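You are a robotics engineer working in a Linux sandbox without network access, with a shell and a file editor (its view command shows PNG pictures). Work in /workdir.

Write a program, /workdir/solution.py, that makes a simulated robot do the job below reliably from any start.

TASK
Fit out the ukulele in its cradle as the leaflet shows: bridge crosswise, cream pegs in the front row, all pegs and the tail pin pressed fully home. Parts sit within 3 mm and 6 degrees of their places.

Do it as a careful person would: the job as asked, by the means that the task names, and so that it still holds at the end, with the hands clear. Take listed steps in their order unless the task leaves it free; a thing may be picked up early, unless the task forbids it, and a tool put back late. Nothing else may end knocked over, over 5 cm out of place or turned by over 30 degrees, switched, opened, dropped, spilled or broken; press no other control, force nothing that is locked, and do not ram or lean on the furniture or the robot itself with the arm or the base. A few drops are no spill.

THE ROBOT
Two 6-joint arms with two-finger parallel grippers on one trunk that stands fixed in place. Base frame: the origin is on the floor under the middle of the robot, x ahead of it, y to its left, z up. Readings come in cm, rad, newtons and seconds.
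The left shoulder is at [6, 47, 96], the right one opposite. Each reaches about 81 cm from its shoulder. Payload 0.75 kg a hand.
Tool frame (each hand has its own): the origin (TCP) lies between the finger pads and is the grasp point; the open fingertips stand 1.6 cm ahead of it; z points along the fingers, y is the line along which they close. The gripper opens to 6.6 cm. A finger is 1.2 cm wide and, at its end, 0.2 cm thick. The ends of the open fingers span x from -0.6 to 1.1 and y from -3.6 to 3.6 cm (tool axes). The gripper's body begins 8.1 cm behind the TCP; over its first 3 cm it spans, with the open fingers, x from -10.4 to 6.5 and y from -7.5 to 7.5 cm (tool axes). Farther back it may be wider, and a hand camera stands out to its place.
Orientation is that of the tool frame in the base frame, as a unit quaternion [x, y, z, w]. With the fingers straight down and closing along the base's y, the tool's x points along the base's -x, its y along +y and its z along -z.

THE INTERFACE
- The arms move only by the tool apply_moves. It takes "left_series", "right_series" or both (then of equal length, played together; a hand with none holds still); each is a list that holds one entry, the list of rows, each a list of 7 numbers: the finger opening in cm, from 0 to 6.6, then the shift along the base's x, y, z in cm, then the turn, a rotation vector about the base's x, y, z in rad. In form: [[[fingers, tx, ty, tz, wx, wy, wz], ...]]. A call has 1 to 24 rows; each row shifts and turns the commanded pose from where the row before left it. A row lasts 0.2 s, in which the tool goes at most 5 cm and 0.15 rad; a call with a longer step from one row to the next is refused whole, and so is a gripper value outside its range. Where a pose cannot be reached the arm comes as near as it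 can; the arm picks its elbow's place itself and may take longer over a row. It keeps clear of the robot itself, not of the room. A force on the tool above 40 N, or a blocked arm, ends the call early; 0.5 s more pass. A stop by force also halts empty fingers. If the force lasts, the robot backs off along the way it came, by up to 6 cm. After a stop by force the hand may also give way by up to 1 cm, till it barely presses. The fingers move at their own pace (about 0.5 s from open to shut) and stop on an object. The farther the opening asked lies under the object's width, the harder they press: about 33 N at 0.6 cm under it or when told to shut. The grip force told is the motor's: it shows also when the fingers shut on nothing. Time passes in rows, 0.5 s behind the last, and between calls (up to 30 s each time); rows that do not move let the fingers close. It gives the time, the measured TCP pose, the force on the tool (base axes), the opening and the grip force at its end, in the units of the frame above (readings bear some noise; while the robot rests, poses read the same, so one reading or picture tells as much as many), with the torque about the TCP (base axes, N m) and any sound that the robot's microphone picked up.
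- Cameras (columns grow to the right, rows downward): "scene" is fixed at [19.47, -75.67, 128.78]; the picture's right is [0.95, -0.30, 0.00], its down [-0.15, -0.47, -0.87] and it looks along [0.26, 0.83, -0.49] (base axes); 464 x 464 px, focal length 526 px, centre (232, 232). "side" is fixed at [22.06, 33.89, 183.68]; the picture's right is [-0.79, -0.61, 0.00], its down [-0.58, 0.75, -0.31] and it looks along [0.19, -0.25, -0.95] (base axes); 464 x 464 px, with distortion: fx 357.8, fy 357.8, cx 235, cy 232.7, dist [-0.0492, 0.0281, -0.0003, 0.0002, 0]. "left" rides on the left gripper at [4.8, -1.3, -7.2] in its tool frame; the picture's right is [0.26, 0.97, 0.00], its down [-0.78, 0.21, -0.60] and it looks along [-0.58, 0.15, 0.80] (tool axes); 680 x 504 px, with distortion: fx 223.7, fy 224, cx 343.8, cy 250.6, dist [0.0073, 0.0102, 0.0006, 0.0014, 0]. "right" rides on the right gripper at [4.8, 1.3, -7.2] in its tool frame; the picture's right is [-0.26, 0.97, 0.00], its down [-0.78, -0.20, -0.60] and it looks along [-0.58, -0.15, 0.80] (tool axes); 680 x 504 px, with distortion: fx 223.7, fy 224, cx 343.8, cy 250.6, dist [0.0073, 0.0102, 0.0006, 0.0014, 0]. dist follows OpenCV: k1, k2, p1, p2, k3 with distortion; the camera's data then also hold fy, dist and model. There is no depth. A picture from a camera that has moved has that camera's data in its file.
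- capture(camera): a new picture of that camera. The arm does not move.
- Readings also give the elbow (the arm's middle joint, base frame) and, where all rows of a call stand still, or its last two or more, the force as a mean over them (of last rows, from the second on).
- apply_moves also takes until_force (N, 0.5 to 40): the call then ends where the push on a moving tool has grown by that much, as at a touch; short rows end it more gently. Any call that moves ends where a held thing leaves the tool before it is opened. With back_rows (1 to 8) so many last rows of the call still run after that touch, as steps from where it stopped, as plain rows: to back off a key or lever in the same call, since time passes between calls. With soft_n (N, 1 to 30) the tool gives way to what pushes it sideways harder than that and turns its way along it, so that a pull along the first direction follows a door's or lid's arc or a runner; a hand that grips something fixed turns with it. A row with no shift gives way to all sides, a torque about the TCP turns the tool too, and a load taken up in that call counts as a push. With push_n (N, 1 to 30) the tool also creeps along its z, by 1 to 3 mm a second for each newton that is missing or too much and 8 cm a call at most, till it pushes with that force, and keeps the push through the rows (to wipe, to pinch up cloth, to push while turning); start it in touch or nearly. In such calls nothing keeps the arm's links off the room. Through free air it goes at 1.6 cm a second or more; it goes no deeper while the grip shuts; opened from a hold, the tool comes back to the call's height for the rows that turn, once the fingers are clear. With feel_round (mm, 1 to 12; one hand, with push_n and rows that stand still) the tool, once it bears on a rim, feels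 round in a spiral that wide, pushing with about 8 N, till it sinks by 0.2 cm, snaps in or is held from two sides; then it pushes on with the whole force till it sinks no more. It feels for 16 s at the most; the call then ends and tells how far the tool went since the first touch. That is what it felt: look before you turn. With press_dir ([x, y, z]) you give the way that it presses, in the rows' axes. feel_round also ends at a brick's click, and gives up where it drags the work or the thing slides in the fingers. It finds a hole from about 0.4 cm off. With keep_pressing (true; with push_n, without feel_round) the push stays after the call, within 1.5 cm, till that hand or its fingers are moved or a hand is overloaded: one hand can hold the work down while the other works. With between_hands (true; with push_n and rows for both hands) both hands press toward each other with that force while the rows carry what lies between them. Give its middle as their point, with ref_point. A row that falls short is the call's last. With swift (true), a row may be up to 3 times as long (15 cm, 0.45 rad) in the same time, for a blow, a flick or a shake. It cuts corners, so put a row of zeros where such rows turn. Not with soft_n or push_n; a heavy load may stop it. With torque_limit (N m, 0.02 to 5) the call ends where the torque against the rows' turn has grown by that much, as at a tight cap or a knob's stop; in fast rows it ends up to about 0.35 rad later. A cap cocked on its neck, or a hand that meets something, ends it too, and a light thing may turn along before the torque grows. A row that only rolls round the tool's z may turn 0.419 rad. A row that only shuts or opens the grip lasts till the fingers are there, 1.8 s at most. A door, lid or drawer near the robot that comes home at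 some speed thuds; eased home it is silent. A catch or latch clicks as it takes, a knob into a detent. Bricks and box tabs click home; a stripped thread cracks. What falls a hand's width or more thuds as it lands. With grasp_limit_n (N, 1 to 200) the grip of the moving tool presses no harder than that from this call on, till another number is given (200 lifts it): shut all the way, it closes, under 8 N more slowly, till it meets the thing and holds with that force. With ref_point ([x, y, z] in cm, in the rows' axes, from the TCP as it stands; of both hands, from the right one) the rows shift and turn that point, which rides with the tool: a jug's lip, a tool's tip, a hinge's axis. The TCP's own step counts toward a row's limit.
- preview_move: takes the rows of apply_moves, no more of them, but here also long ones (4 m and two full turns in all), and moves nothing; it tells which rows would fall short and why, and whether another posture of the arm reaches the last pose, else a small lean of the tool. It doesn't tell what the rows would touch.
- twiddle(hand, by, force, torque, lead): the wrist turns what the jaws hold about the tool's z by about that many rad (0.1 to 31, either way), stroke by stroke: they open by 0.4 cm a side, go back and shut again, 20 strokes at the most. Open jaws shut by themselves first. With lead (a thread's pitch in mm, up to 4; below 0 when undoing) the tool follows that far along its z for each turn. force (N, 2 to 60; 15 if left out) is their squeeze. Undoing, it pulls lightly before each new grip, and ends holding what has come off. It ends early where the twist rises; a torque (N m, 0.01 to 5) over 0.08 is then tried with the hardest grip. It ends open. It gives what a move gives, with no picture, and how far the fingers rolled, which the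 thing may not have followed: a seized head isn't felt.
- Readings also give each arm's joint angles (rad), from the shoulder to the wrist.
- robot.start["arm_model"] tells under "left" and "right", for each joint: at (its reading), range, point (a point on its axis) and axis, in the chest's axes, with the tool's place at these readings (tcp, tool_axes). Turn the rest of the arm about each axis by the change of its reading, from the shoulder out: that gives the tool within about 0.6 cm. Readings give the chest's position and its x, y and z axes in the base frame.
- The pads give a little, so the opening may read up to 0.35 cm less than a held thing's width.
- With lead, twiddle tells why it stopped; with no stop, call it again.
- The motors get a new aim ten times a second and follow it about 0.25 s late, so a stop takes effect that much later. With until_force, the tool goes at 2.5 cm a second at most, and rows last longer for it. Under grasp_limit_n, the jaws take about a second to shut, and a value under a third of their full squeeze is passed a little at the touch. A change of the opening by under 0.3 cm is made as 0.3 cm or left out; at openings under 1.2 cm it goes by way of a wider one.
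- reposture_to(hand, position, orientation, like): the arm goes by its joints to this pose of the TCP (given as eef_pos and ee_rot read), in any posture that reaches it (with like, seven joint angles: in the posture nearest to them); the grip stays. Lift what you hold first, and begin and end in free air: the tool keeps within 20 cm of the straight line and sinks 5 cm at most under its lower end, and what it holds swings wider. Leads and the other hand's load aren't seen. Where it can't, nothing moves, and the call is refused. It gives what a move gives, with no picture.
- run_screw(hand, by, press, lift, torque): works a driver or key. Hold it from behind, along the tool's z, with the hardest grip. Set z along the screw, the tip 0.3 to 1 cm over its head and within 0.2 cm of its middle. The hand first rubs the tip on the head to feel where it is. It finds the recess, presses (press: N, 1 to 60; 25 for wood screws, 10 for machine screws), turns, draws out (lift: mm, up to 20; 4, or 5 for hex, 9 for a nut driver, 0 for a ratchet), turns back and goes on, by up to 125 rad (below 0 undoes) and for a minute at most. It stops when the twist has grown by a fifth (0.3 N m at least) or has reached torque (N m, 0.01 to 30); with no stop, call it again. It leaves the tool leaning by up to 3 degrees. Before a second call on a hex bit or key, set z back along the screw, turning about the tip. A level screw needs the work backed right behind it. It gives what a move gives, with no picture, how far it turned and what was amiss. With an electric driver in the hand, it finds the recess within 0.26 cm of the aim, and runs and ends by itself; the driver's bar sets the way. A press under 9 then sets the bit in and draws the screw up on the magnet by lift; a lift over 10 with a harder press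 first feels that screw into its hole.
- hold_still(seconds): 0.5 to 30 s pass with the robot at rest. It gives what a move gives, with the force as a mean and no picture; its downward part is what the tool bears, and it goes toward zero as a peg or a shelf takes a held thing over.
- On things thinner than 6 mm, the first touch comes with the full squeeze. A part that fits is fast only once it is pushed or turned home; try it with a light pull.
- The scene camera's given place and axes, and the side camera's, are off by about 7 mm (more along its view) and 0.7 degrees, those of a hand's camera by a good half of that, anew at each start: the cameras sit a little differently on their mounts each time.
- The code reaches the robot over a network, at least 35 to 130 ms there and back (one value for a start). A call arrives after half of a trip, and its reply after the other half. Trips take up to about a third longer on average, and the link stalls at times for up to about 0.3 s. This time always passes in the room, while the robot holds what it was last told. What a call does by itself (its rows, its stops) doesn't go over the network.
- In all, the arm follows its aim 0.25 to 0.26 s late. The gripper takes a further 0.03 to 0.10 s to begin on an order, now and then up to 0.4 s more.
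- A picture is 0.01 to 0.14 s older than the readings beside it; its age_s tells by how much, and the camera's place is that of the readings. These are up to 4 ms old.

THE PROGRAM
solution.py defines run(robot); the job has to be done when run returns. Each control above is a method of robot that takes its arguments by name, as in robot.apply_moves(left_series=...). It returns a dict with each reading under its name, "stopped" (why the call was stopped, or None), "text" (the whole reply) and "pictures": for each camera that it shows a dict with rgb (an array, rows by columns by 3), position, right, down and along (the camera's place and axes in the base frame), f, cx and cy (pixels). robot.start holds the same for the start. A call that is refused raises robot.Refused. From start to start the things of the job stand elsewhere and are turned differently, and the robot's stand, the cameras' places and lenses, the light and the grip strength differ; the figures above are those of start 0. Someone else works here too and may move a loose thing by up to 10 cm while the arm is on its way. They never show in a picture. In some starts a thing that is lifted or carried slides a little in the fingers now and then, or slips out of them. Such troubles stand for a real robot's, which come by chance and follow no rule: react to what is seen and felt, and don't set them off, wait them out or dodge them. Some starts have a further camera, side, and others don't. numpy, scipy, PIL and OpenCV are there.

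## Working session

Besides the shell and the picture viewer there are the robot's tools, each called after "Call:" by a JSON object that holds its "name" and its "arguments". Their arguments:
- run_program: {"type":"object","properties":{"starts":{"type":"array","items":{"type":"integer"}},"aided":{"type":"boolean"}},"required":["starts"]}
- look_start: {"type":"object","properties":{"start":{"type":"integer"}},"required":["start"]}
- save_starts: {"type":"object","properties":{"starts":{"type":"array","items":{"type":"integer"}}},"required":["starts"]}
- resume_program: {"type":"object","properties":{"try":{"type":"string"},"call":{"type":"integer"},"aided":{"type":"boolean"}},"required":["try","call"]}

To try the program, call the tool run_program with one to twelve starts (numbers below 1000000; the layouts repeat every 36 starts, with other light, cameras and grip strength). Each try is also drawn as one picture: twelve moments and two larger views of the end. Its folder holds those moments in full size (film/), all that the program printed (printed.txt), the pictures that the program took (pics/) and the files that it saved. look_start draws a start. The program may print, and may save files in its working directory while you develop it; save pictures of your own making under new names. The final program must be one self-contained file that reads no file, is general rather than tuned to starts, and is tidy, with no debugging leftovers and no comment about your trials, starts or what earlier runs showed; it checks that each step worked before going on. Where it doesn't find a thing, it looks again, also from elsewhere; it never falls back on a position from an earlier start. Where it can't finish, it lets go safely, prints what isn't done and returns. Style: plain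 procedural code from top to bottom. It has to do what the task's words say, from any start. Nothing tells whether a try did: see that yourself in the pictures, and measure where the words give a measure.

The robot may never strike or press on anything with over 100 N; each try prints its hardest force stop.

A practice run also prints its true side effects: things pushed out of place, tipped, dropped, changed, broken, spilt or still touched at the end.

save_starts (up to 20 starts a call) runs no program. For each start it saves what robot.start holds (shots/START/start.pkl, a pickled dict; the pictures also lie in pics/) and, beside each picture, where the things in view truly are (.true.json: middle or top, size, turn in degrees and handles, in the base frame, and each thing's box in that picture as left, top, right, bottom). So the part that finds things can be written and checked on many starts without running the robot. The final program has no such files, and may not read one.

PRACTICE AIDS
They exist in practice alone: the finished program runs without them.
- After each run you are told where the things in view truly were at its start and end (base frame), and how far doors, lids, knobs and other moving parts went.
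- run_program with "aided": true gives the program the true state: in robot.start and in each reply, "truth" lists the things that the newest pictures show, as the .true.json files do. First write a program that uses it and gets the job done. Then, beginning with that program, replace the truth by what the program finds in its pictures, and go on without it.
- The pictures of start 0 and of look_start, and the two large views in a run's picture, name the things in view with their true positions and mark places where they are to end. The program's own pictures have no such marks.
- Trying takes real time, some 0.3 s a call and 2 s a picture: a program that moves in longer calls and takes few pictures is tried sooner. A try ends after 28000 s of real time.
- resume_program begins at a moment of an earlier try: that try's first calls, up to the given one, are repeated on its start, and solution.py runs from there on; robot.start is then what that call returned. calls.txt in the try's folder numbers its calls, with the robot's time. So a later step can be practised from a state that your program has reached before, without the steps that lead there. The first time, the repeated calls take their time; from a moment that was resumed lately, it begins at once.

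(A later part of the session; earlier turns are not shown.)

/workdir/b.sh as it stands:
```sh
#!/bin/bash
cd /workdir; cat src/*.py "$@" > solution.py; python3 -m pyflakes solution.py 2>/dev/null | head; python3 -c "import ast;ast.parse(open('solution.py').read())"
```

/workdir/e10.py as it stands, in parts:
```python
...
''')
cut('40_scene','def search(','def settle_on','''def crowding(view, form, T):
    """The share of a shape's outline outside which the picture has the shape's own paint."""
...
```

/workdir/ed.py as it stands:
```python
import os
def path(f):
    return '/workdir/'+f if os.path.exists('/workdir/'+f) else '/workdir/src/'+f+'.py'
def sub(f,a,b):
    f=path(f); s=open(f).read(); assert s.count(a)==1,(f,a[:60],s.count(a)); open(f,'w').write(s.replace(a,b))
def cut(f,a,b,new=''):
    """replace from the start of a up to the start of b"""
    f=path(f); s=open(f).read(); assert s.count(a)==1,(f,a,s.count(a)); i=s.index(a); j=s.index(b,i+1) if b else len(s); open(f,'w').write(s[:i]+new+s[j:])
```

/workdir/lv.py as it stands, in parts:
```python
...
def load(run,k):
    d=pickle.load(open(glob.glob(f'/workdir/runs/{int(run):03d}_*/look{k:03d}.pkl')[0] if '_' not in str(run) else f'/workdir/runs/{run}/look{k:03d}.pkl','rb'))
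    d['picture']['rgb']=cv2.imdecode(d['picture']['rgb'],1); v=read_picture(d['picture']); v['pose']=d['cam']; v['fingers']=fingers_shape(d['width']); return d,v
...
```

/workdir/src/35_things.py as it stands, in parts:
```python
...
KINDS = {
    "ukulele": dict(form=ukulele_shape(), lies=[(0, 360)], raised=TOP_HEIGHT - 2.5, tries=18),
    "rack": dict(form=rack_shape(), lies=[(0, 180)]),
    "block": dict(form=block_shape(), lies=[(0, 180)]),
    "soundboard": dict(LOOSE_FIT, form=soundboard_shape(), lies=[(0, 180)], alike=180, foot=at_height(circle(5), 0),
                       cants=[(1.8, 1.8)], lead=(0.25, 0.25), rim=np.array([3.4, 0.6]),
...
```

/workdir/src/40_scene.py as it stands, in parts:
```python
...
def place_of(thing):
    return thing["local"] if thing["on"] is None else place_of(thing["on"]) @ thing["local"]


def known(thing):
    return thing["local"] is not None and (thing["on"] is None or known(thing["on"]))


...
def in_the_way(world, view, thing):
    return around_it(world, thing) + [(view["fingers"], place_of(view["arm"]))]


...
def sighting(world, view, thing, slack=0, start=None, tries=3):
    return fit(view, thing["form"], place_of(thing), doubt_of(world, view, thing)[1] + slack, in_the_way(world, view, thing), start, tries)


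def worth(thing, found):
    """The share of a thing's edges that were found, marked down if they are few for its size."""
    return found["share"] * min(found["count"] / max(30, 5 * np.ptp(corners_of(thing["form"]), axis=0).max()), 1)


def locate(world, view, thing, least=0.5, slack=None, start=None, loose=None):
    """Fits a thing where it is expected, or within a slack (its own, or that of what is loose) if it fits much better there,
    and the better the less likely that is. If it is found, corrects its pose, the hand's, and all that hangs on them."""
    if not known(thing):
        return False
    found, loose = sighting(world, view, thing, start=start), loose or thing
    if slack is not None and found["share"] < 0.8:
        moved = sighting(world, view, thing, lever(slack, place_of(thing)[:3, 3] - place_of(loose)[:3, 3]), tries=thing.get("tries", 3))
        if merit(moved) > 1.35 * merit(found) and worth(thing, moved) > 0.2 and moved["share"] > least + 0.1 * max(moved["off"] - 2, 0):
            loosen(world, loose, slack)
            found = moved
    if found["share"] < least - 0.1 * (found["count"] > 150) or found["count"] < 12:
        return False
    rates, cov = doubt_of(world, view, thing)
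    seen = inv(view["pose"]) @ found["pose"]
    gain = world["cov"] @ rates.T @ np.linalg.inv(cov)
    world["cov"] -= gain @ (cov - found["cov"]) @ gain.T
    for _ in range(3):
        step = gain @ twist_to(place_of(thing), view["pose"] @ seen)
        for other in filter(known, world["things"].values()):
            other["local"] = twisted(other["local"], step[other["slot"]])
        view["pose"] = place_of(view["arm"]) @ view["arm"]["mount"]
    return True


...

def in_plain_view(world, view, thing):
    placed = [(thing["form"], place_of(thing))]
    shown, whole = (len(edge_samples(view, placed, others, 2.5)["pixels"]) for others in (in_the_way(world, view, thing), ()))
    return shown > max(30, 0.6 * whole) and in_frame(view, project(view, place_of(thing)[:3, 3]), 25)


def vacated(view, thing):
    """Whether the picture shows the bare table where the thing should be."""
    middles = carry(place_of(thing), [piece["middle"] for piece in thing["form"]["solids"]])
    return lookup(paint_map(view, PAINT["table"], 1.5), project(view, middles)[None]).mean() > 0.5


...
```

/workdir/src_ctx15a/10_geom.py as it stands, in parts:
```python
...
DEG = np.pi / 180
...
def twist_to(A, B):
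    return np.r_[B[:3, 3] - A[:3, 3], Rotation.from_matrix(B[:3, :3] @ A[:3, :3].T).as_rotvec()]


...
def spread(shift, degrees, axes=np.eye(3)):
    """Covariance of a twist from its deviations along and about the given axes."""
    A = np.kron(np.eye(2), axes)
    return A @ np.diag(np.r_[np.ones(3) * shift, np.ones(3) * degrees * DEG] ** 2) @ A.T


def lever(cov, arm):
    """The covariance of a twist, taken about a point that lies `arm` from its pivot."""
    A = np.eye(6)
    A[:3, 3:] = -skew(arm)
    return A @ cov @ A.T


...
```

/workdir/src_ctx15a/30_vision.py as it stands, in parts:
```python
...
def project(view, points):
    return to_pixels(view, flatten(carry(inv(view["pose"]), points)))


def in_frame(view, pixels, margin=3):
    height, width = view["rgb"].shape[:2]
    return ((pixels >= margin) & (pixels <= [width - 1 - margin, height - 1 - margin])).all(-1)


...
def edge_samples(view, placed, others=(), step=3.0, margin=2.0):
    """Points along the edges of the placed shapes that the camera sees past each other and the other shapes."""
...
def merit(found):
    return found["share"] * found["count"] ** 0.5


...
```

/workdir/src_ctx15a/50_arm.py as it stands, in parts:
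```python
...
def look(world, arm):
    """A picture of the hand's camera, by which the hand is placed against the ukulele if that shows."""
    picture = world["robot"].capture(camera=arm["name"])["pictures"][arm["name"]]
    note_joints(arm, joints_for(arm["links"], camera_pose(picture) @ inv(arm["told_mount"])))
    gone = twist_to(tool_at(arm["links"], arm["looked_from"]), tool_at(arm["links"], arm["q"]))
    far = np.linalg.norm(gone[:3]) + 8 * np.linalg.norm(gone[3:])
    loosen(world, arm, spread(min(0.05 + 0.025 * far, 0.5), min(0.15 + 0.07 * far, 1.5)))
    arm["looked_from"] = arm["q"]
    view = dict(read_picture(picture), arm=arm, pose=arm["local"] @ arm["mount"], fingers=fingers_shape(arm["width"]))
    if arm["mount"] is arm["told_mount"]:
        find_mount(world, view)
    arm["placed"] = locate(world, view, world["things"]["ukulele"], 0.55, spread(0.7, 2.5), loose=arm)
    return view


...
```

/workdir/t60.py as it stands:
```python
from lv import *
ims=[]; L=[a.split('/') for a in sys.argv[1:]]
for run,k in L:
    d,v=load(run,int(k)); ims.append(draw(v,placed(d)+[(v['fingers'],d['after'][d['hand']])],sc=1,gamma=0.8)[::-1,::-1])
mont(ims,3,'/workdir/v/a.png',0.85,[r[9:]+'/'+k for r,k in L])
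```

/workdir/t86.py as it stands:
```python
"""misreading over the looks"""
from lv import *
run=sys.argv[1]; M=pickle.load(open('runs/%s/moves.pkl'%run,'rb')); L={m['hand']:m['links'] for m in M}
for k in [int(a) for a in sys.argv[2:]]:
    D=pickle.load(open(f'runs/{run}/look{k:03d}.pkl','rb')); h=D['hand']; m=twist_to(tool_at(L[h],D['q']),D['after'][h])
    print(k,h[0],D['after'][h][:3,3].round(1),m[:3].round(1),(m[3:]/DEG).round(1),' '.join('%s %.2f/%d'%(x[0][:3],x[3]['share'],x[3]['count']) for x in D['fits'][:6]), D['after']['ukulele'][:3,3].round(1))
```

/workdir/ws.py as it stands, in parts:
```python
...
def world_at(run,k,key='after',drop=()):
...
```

```bash
cd /workdir && sed -i "s/D\['after'\]\['ukulele'\]/D['after'].get('ukulele',np.eye(4))/" t86.py && python3 t86.py 043_start285 $(seq 0 21) 47 77 139 140 141 144
```

```text
0 l [48.1  9.9 97.6] [ 0.  -0.  -0.2] [0.7 2.9 0.3] fin 0.97/379 uku 0.79/478 uku 0.80/479 uku 0.12/43 uku 0.15/63 uku 0.10/45 [0. 0. 0.]
1 l [42.1  5.  95.9] [ 0.1 -0.  -0.1] [ 0.5  2.8 -1. ] uku 0.79/392 uku 0.80/394 uku 0.82/398 uku 0.29/90 uku 0.14/44 uku 0.79/391 [60.5 22.4 77.9]
2 l [43.6 35.5 98.2] [-0.4 -0.4  0. ] [-1.3  2.6 -2.1] uku 0.87/151 blo 0.96/154 blo 0.26/13 blo 0.35/11 blo 0.24/9 blo 0.25/13 [60.8 22.  77.9]
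3 r [ 47.9 -10.2  97.6] [ 0.  -0.3  0. ] [ 1.3  0.2 -0.5] fin 0.96/316 uku 0.85/363 sou 0.77/23 sou 0.77/23 fre 0.85/497 fre 0.85/497 [60.7 22.3 77.9]
4 r [42.  -5.  95.7] [-0.1 -0.3 -0. ] [ 0.9  0.1 -0.6] uku 0.83/198 sou 0.00/0 sou 0.00/0 fre 0.88/462 fre 0.88/462 nut 0.96/44 [60.8 22.3 77.9]
5 r [ 43.9 -36.5  98. ] [-0.  -0.8  0.1] [ 1.4 -0.6 -0.8] uku 0.91/14 sou 0.00/0 sou 0.00/0 fre 0.72/166 fre 0.72/166 nut 0.00/0 [60.7 22.3 77.9]
6 l [61.1 47.  81.4] [-0.3  0.5 -0.5] [ 0.7  2.1 -0. ] uku 0.00/0 uku 0.38/12 sou 0.97/289 sou 0.97/289 [60.8 22.3 77.9]
7 l [61.2 46.5 78.6] [-0.3  0.3 -0.5] [0.3 1.7 0.1] uku 0.07/4 uku 0.37/13 sou 0.95/176 sou 0.95/176 [60.8 22.3 77.9]
8 l [62.3 46.6 88.8] [-3.3  0.5  0.2] [-1.   2.6  4.4] uku 0.51/76 uku 0.76/125 sou 0.94/141 sou 0.93/138 sou 0.50/83 sou 0.87/132 [60.8 22.3 77.9]
9 l [71.  49.8 80.3] [-3.   1.7 -0.5] [-0.2  1.8  5.3] uku 0.00/0 uku 0.00/0 sou 0.95/249 sou 0.95/249 [60.9 22.2 77.9]
10 l [71.6 48.1 78.9] [-2.8  1.8 -0.4] [-0.1  1.6  5.6] uku 0.00/0 uku 0.00/0 sou 0.88/197 sou 0.88/197 [60.9 22.2 77.9]
11 l [71.6 48.3 87.6] [-2.8  1.8 -0.4] [-0.4  1.8  5.6] uku 0.00/0 uku 0.00/0 uku 0.00/0 uku 0.00/0 sou 0.97/232 sou 0.97/232 [60.9 22.2 77.9]
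12 l [74.3 49.1 81.7] [-2.6  2.2 -0.5] [-0.1  1.7  5.5] uku 0.00/0 uku 0.00/0 sou 0.96/290 sou 0.96/290 [60.9 22.2 77.9]
13 l [74.3 48.5 78.5] [-2.6  2.3 -0.5] [-0.1  1.5  5.8] uku 0.00/0 uku 0.00/0 sou 0.88/166 sou 0.88/166 [60.9 22.2 77.9]
14 l [71.5 48.8 87.6] [-2.6  2.3 -0.4] [-0.1  2.   5.8] uku 0.00/0 uku 0.00/0 uku 0.00/0 uku 0.00/0 sou 0.98/307 sou 0.38/152 [60.9 22.2 77.9]
15 l [72.3 48.7 80.9] [-2.6  3.1 -0.6] [-0.2  2.9  6.8] uku 0.00/0 uku 0.00/0 sou 0.76/323 sou 0.76/323 [60.9 22.2 77.9]
16 l [72.8 48.3 78.8] [-2.5  3.1 -0.6] [0.  2.8 6.9] uku 0.00/0 uku 0.00/0 sou 0.85/342 sou 0.85/342 [60.9 22.2 77.9]
17 l [72.6 48.1 80.1] [-2.5  3.1 -0.6] [0.  2.8 6.9] uku 0.00/0 uku 0.00/0 sou 0.78/297 sou 0.79/299 [60.9 22.2 77.9]
18 l [60.5 22.  87. ] [-2.5  3.1 -0.6] [0.  2.8 6.9] uku 0.13/69 uku 0.22/180 sou 0.82/303 [60.9 22.2 77.9]
19 l [55.8 22.1 86.4] [-2.5  3.1 -0.6] [0.  2.8 6.9] uku 0.23/171 uku 0.22/129 sou 0.76/290 sou 0.75/288 [60.9 22.2 77.9]
20 l [53.3 22.1 91.6] [-2.5  3.1 -0.6] [0.  2.8 6.9] uku 0.12/67 uku 0.14/85 sou 0.77/286 sou 0.77/286 [60.9 22.2 77.9]
21 l [60.1 22.  82.2] [-2.5  3.1 -0.6] [0.  2.8 6.9] uku 0.11/145 uku 0.23/267 sou 0.75/287 sou 0.74/284 [60.9 22.2 77.9]
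47 l [72.3 48.2 79.4] [-2.5  3.2 -0.6] [-0.9  2.7  7.1] uku 0.00/0 uku 0.00/0 sou 0.80/304 [60.9 22.2 77.9]
77 l [72.2 48.1 79.4] [-2.5  3.1 -0.6] [-0.1  2.   7.2] uku 0.00/0 uku 0.00/0 sou 0.80/302 [60.9 22.2 77.9]
139 l [55.8 22.2 86. ] [-2.5  3.3 -0.4] [2.4 1.5 8.1] uku 0.13/42 uku 0.24/222 sou 0.78/299 sou 0.79/298 [60.9 22.2 77.9]
140 l [54.9 20.8 91. ] [-0.9  1.8 -0.6] [2.  1.7 0.2] uku 0.93/408 sou 0.81/301 [59.8 23.2 77.9]
141 l [60.4 22.3 82.2] [-0.7  2.  -0.4] [2.2 1.7 0.5] uku 0.98/697 sou 0.79/301 sou 0.81/307 [59.8 23.2 77.9]
144 l [59.2 23.  83.4] [-0.8  2.  -0.5] [2.  1.9 0.5] uku 0.94/842 sou 0.89/308 [59.8 23.2 77.9]
```

```bash
cd /workdir && rm -f v/a.png; python3 t60.py 043_start285/8 043_start285/18 043_start285/21; python3 - <<'EOF'
from lv import *
D,v=load('043_start285',8)
for k,T,cov,f in D['fits'][:2]: print(k,f['share'],f['count'],f['off'],twist_to(T,f['pose']),np.sqrt(np.diag(cov)))
EOF
cat t75.py
```

```text
ukulele 0.5098267946224768 76 3.18730106450532 [ 1.687  0.226 -0.807  0.024 -0.019  0.027] [0.681 0.464 0.633 0.02  0.02  0.021]
ukulele 0.7552868276964129 125 3.68511660508687 [ 1.596 -0.082 -1.754  0.04  -0.069 -0.067] [1.504 0.972 1.427 0.048 0.048 0.049]
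"""Mahalanobis distances of slack fits that were taken"""
from lv import *
import re,os,collections
R=collections.defaultdict(list)
for run in sorted(r for r in os.listdir('runs') if r[:3] in sys.argv[1:]):
    for f in sorted(glob.glob(f'runs/{run}/look*.pkl')):
        D=pickle.load(open(f,'rb')); F=D['fits']
        for a,b in zip(F,F[1:]):
            if a[0]==b[0] and np.allclose(a[1],b[1]) and np.trace(b[2])>1.2*np.trace(a[2]) and a[3]['share']<0.8 and merit(b[3])>1.35*merit(a[3]) and b[3]['share']>0.45 and b[3]['count']>=12:
                d=twist_to(b[1],b[3]['pose']); m=np.sqrt(d@np.linalg.solve(b[2],d)); R[a[0]].append((m,run[:3]+'/'+run[9:]+'/'+f[-7:-4],a[3]['share'],b[3]['share'],b[3]['count']))
for k,v in R.items():
    v.sort(); print(k,len(v),np.percentile([x[0] for x in v],[50,75,90]).round(1),' | '.join('%.1f %s %.2f>%.2f/%d'%x for x in v[-7:]))
```

View /workdir/v/a.png

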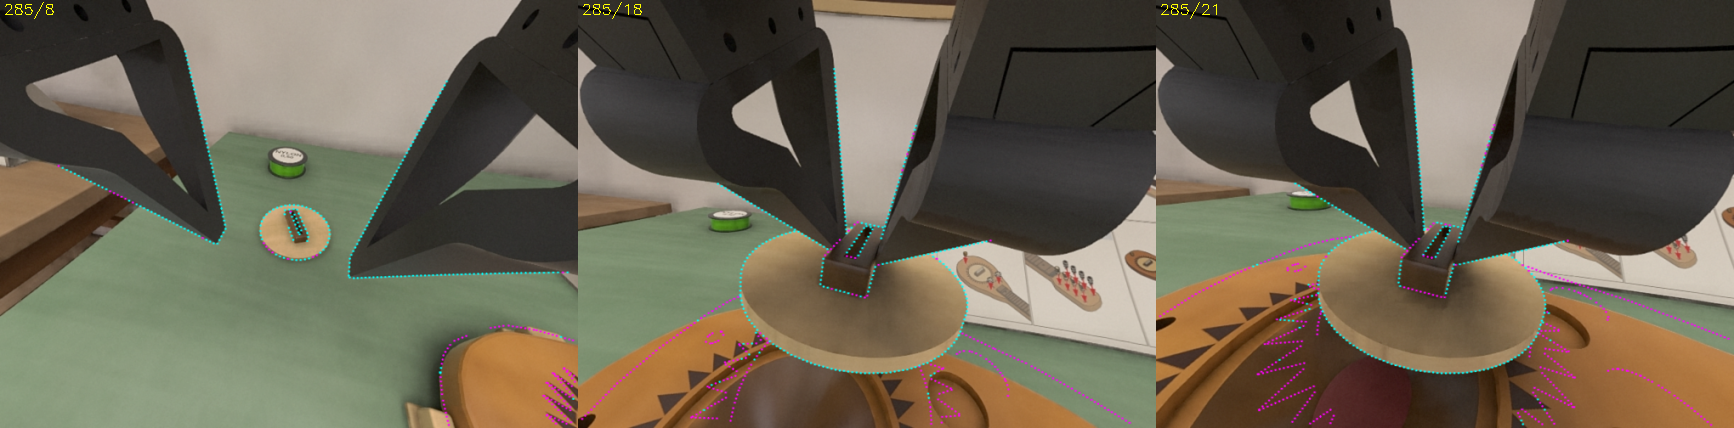

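```bash
cd /workdir && cat > t87.py <<'EOF'
"""ukulele fits: thin ones with big steps, and failures in a large view"""
from lv import *
import os
U=KINDS['ukulele']; nfail=0; tot=0; fails=[]
for run in sorted(r for r in os.listdir('runs') if r[:3] in sys.argv[1:]):
    fl=[]
    for f in sorted(glob.glob(f'runs/{run}/look*.pkl')):
        D=pickle.load(open(f,'rb')); F=[x for x in D['fits'] if x[0]=='ukulele'][:2]
        if 'ukulele' not in D['before'] or not F: continue
        tot+=1; a=F[0]; b=F[1] if len(F)>1 and np.allclose(F[1][1],a[1]) else None; use=a
        def off(x): d=twist_to(x[1],x[3]['pose']); return np.sqrt(d@np.linalg.solve(x[2],d))
        if b is not None and merit(b[3])>1.35*merit(a[3]) and worth(U,b[3])>0.2 and b[3]['share']>0.55+0.1*max(off(b)-2,0): use=b
        r=use[3]; ok=r['share']>=0.55-0.1*(r['count']>150) and r['count']>=12
        h=D['hand']; j=twist_to(D['before'][h],D['after'][h])
        if ok and (use is b or off(use)>3) and r['count']<250: print(run[:3],run[9:],f[-7:-4],'slack' if use is b else 'plain','off %.1f %.2f>%.2f/%d'%(off(use),a[3]['share'],r['share'],r['count']))
        if not ok and a[3]['share']>0 and a[3]['count']/a[3]['share']>120: fl.append('%s:%.2f/%d'%(f[-7:-4],r['share'],r['count']))
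    if fl: fails.append(run[:3]+' '+run[9:]+' '+' '.join(fl[:8])+' (%d)'%len(fl))
print(tot); print('\n'.join(fails))
EOF
python3 t87.py 038 039 040
```

```text
038 219 053 slack off 3.4 0.56>0.74/158
038 219 054 slack off 1.0 0.61>0.69/117
038 219 055 slack off 1.5 0.53>0.65/131
038 219 115 slack off 0.1 0.33>0.80/105
038 219 143 plain off 4.7 0.84>0.84/184
038 221 062 slack off 0.8 0.76>0.96/96
038 221 079 slack off 0.4 0.16>0.80/114
038 221 116 plain off 3.2 0.83>0.83/232
038 222 060 slack off 0.4 0.70>0.89/65
038 226 092 slack off 0.1 0.66>0.92/153
038 227 160 slack off 0.5 0.40>0.64/142
038 228 023 slack off 0.7 0.26>0.76/84
038 228 076 slack off 0.2 0.72>0.94/124
038 230 035 plain off 4.2 0.92>0.92/172
038 231 177 slack off 0.2 0.71>0.89/82
038 233 164 slack off 1.3 0.48>0.70/105
039 256 163 slack off 0.9 0.66>0.86/79
039 257 027 slack off 1.4 0.38>0.74/105
039 257 082 slack off 1.1 0.55>0.65/176
039 257 083 slack off 0.2 0.45>0.78/103
039 257 183 slack off 0.6 0.58>0.73/82
039 258 049 plain off 3.8 0.92>0.92/219
039 258 062 plain off 7.0 0.89>0.89/247
039 258 242 slack off 1.2 0.61>0.75/175
039 259 075 slack off 0.1 0.63>0.79/74
039 259 076 slack off 0.2 0.51>0.72/80
039 261 049 slack off 1.1 0.57>0.68/111
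039 262 047 plain off 3.6 0.90>0.90/180
039 266 026 slack off 1.4 0.18>0.67/241
039 266 034 plain off 4.4 0.88>0.88/181
039 269 072 slack off 1.1 0.64>0.94/113
039 270 016 slack off 0.3 0.59>0.83/120
039 270 058 slack off 1.1 0.59>0.90/89
039 271 096 plain off 3.8 0.82>0.82/240
040 272 057 slack off 0.8 0.64>0.93/114
040 272 066 plain off 3.9 0.70>0.70/171
040 275 014 plain off 3.2 0.84>0.84/155
040 275 038 slack off 0.7 0.42>0.63/110
040 275 039 slack off 0.3 0.55>0.80/100
040 275 082 slack off 1.0 0.36>0.64/101
040 277 093 slack off 0.3 0.64>0.90/84
040 278 026 slack off 1.8 0.50>0.78/241
040 278 166 slack off 0.5 0.75>0.84/127
040 284 048 slack off 0.1 0.38>0.66/88
040 284 094 slack off 0.5 0.55>0.80/85
040 284 167 plain off 5.1 0.87>0.87/238
040 284 211 slack off 0.4 0.57>0.82/131
7027
038 219 010:0.25/37 020:0.50/65 022:0.39/78 070:0.26/59 085:0.45/56 086:0.52/91 124:0.38/65 (7)
038 220 006:0.50/98 048:0.33/50 049:0.53/116 116:0.53/93 (4)
038 221 022:0.45/73 078:0.41/133 (2)
038 222 018:0.53/65 019:0.43/98 020:0.51/89 076:0.33/95 077:0.20/41 109:0.23/37 216:0.36/119 217:0.33/130 (9)
038 223 020:0.46/85 (1)
038 225 029:0.43/59 031:0.37/61 032:0.50/123 069:0.34/45 085:0.27/58 (5)
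038 226 096:0.46/89 (1)
038 227 006:0.02/4 (1)
038 228 018:0.49/84 019:0.45/92 020:0.47/100 055:0.27/64 056:0.22/36 178:0.51/104 (6)
038 230 024:0.54/77 025:0.51/95 131:0.48/101 (3)
038 231 020:0.54/90 021:0.53/82 (2)
038 233 084:0.28/53 085:0.51/129 091:0.42/74 120:0.01/16 122:0.28/44 159:0.52/110 160:0.37/71 161:0.26/38 (10)
039 256 008:0.54/137 020:0.43/57 022:0.42/67 023:0.55/124 028:0.42/112 (5)
039 257 020:0.42/61 021:0.37/63 022:0.38/80 029:0.52/115 062:0.43/55 090:0.35/77 (6)
039 258 020:0.51/66 022:0.51/74 061:0.17/183 107:0.50/76 182:0.16/22 240:0.53/83 241:0.49/68 266:0.52/131 (8)
039 259 053:0.52/90 054:0.40/61 (2)
039 261 020:0.45/64 021:0.47/61 022:0.42/80 050:0.35/57 056:0.50/112 070:0.35/61 072:0.45/59 (7)
039 262 019:0.45/95 020:0.45/60 086:0.46/58 (3)
039 263 007:0.00/2 017:0.32/106 026:0.41/74 102:0.34/67 (4)
039 264 007:0.00/11 008:0.01/25 015:0.45/85 (3)
039 266 022:0.38/61 023:0.43/97 024:0.32/62 025:0.44/121 048:0.48/66 086:0.35/58 171:0.30/131 172:0.44/88 (9)
039 269 019:0.47/58 020:0.37/65 021:0.45/113 067:0.29/54 068:0.31/52 (5)
039 270 018:0.49/60 020:0.34/72 021:0.46/117 055:0.23/33 056:0.38/60 077:0.44/65 163:0.52/95 164:0.54/101 (10)
039 271 072:0.29/51 074:0.44/69 080:0.23/58 082:0.44/69 170:0.53/144 171:0.52/129 (6)
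040 272 015:0.51/131 020:0.32/49 053:0.43/58 073:0.24/148 081:0.16/51 082:0.53/106 088:0.36/86 089:0.41/62 (12)
040 273 015:0.45/101 020:0.51/84 042:0.44/61 077:0.46/59 (4)
040 274 018:0.45/65 019:0.54/66 020:0.34/73 021:0.48/110 027:0.48/76 072:0.29/40 (6)
040 275 050:0.23/31 081:0.36/110 083:0.24/68 092:0.32/85 (4)
040 276 019:0.50/67 020:0.48/79 021:0.44/156 062:0.17/27 (4)
040 277 009:0.32/144 019:0.53/71 020:0.50/71 021:0.45/90 043:0.40/53 054:0.49/122 055:0.17/65 056:0.21/34 (8)
040 278 021:0.49/60 022:0.39/74 023:0.48/62 024:0.49/84 027:0.04/5 028:0.28/54 046:0.46/61 048:0.32/41 (10)
040 279 016:0.54/75 183:0.48/117 184:0.54/131 185:0.53/114 (4)
040 281 017:0.52/84 023:0.49/104 075:0.42/119 (3)
040 283 019:0.35/80 020:0.45/68 155:0.08/20 (3)
040 284 049:0.51/69 077:0.29/56 079:0.33/40 110:0.32/43 111:0.06/9 112:0.07/10 119:0.47/100 120:0.47/116 (8)
```

```bash
cd /workdir && cat > t88.py <<'EOF'
"""wide re-lock of the hand"""
from ws import *
def test(run,k):
    w,v,D=world_at(run,k,'before',drop=()); arm=v['arm']; u=w['things']['ukulele']; h=D['hand']
    arm['local']=D['after'][h] if run.startswith('043') else arm['local']
    n=len(edge_samples(v,[(u['form'],place_of(u))],in_the_way(w,v,u),2.5)['pixels']); A=arm['local'].copy(); out=[]
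    for s in ((2,5),(3,7)):
        t=time.time(); f=sighting(w,v,u,lever(spread(*s),place_of(u)[:3,3]-A[:3,3]),tries=18)
        d=twist_to(place_of(u),f['pose']); out.append('%.2f/%d off %.1f d %.1f %.0f %.0fs'%(f['share'],f['count'],f['off'],np.linalg.norm(d[:3]),np.linalg.norm(d[3:])/DEG,time.time()-t))
    print(run,k,n,' | '.join(out),flush=True)
for a in sys.argv[1:]:
    r,k=a.split('/'); test(r,int(k))
EOF
python3 t88.py 043_start285/{18,19,20,21,22,48,49,50,78,79} 040_start272/73 040_start277/9 038_start222/216 039_start266/171 039_start258/61 040_start276/21
```

```text
043_start285 18 479 0.46/263 off 1.8 d 3.3 6 3s | 0.98/422 off 1.6 d 3.6 7 2s
043_start285 19 463 0.94/479 off 2.2 d 3.9 7 3s | 0.94/479 off 1.5 d 3.9 7 0s
043_start285 20 397 0.92/360 off 2.2 d 4.0 7 1s | 0.91/352 off 1.6 d 4.0 7 0s
043_start285 21 768 0.24/225 off 2.1 d 3.0 9 4s | 0.26/237 off 1.6 d 3.1 9 4s
043_start285 22 911 0.52/325 off 1.8 d 3.3 4 4s | 0.97/588 off 1.6 d 3.6 7 2s
043_start285 48 479 0.28/216 off 2.1 d 2.4 9 4s | 0.97/427 off 1.6 d 3.5 8 2s
043_start285 49 463 0.94/461 off 2.3 d 3.9 8 3s | 0.94/460 off 1.6 d 3.8 8 0s
043_start285 50 395 0.91/343 off 2.3 d 3.9 8 0s | 0.91/342 off 1.6 d 3.9 8 1s
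043_start285 78 477 0.50/272 off 1.8 d 3.3 5 3s | 0.97/418 off 1.6 d 3.5 8 3s
043_start285 79 482 0.93/482 off 2.3 d 3.8 7 3s | 0.94/479 off 1.6 d 3.8 7 0s
040_start272 73 192 0.73/166 off 0.3 d 0.5 1 1s | 0.72/165 off 0.2 d 0.5 1 0s
040_start277 9 477 0.91/368 off 0.8 d 1.4 3 1s | 0.92/373 off 0.6 d 1.4 3 1s
038_start222 216 205 0.42/150 off 1.2 d 1.5 5 1s | 0.42/115 off 0.7 d 1.6 4 0s
039_start266 171 204 0.32/129 off 0.9 d 2.0 3 1s | 0.37/72 off 0.1 d 1.2 2 0s
039_start258 61 606 0.93/350 off 1.2 d 1.5 6 1s | 0.92/345 off 0.9 d 1.5 6 1s
040_start276 21 189 0.65/141 off 0.2 d 0.2 1 1s | 0.65/137 off 0.1 d 0.1 1 1s
```

```bash
cd /workdir && cat > /tmp/e3.py <<'EOF'
import sys; sys.path.insert(0,'/workdir')
from ed import *
sub('40_scene','''        if merit(moved) > 1.35 * merit(found) and worth(thing, moved) > 0.2 and moved["share"] > least + 0.1 * max(moved["off"] - 2, 0):
''','''        odd = max(moved["off"] - 2, 0)
        if merit(moved) > 1.35 * merit(found) and worth(thing, moved) > 0.2 + 0.2 * odd and moved["share"] > least + 0.1 * odd:
''')
cut('40_scene','def in_plain_view','def vacated','''def edges_due(view, thing, others):
    return len(edge_samples(view, [(thing["form"], place_of(thing))], others, 2.5)["pixels"])


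def in_plain_view(world, view, thing):
    shown, whole = (edges_due(view, thing, others) for others in (in_the_way(world, view, thing), ()))
    return shown > max(30, 0.6 * whole) and in_frame(view, project(view, place_of(thing)[:3, 3]), 25)


''')
sub('50_arm','''    arm["placed"] = locate(world, view, world["things"]["ukulele"], 0.55, spread(0.7, 2.5), loose=arm)
    return view
''','''    arm["placed"] = place_hand(world, view)
    return view


def place_hand(world, view):
    """Corrects the hand's pose by the ukulele. If much of that should show and does not fit, the hand may be far off."""
    arm, ukulele = view["arm"], world["things"]["ukulele"]
    if locate(world, view, ukulele, 0.55, spread(0.7, 2.5), loose=arm):
        return True
    due = known(ukulele) and edges_due(view, ukulele, in_the_way(world, view, ukulele)) > 300
    return due and locate(world, view, ukulele, 0.75, spread(3, 7), loose=arm)
''')
EOF
python3 /tmp/e3.py && ./b.sh && python3 lint.py; grep -v sink runs/040_start277/log.txt | sed -n 1,14p | cut -c1-170;  python3 t86.py 040_start277 5 6 7 8 9 10 11
```

```text
unused [] twice []
long [] 1909 lines
5 survey 15
6 see_standing True [61.75, 37.92, 74.04] uku 0.33/31 sou 0.91/368 sou 0.91/368
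7 see_standing True [61.76, 37.93, 74.04] uku 0.59/16 sou 0.92/386 sou 0.92/386
8 see_held -14.21 +27.33 h -0.95 -0.81 r -0.6 +0.8 -50.6 F [9, -2, -8] w 1.71 [0.87, -0.0, 2.69] uku 0.50/30 uku 0.48/28 sou 0.83/340
8 pick soundboard True left cost 0.37 w 1.8 tilt 28.19 False
9 see_held -0.06 -0.08 h +5.49 +6.01 r +0.1 +3.0 -0.1 F [-11, 12, 1] w 1.71 [0.87, -0.0, 2.68] uku 0.32/144 uku 0.59/253 sou 0.82/336
10 see_held -2.97 -1.91 h +6.44 +6.81 r +2.1 +0.1 +1.2 F [16, -16, -4] w 1.71 [0.87, -0.0, 2.68] uku 0.95/425 sou 0.82/334
11 see_held -0.23 -0.04 h +1.26 +1.81 r +0.8 +3.1 +0.4 F [2, -3, 5] w 1.71 [0.87, -0.0, 2.68] uku 0.98/682 sou 0.82/336
12 see_held -0.12 -0.16 h +0.72 +1.15 r +0.2 +2.5 -0.1 F [10, -11, 0] w 1.71 [0.87, -0.0, 2.68] uku 0.98/748 sou 0.83/337
12 line_up 2 -0.12 -0.16 h +0.72 +1.15 r +0.2 +2.5 -0.1
13 see_held +0.08 +0.02 h -0.67 -0.35 r -0.6 +1.7 -0.0 F [-4, 1, 4] w 1.71 [0.86, -0.0, 2.68] uku 0.97/1035 sou 0.75/206 sou 0.79/207
13 push_in 0 +0.08 +0.02 h -0.67 -0.35 r -0.6 +1.7 -0.0
13 enter ----- soundboard True 13
14 inspect soundboard True proud 0.08 +0.03 -0.03 h -0.55 -0.52 r -0.0 +0.1 +0.9 uku 0.97/795 sou 0.91/325
5 r [ 44.  -35.7  97.5] [-0.   0.2 -0.1] [ 2.9  0.3 -2.4] uku 0.85/240 rac 1.00/272 rac 1.00/272 rac 1.00/272 rac 0.31/49 rac 1.00/272 [55.9  7.7 77.8]
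6 l [61.2 37.8 81.2] [-0.6 -0.4 -0.5] [ 2.6  0.7 -1.8] uku 0.45/32 uku 0.33/31 sou 0.91/368 sou 0.91/368 [55.9  7.7 77.8]
7 l [61.3 38.3 78.5] [-0.6 -0.5 -0.5] [ 2.3  0.5 -1.9] uku 0.59/16 uku 0.59/16 sou 0.92/386 sou 0.92/386 [55.9  7.7 77.8]
8 l [61.3 38.5 79.8] [-0.6 -0.5 -0.5] [ 2.3  0.5 -1.9] uku 0.50/30 uku 0.48/28 sou 0.83/340 [55.9  7.7 77.8]
9 l [55.3  7.6 86.4] [-0.6 -0.5 -0.5] [ 2.3  0.5 -1.9] uku 0.32/144 uku 0.59/253 sou 0.82/336 [55.9  7.7 77.8]
10 l [51.8  7.9 87.2] [ 0.2 -0.2  0.2] [ 2.5 -2.3 -1.2] uku 0.95/425 sou 0.82/334 [55.9  7.7 77.8]
11 l [55.2  7.7 82.1] [ 0.1 -0.2  0.2] [ 2.9 -2.2 -1.1] uku 0.98/682 sou 0.82/336 [55.9  7.7 77.8]
```

```bash
cd /workdir && cp -r src src_ctx15b && ./b.sh dev/hooks.py
```

```text
(no output)
```

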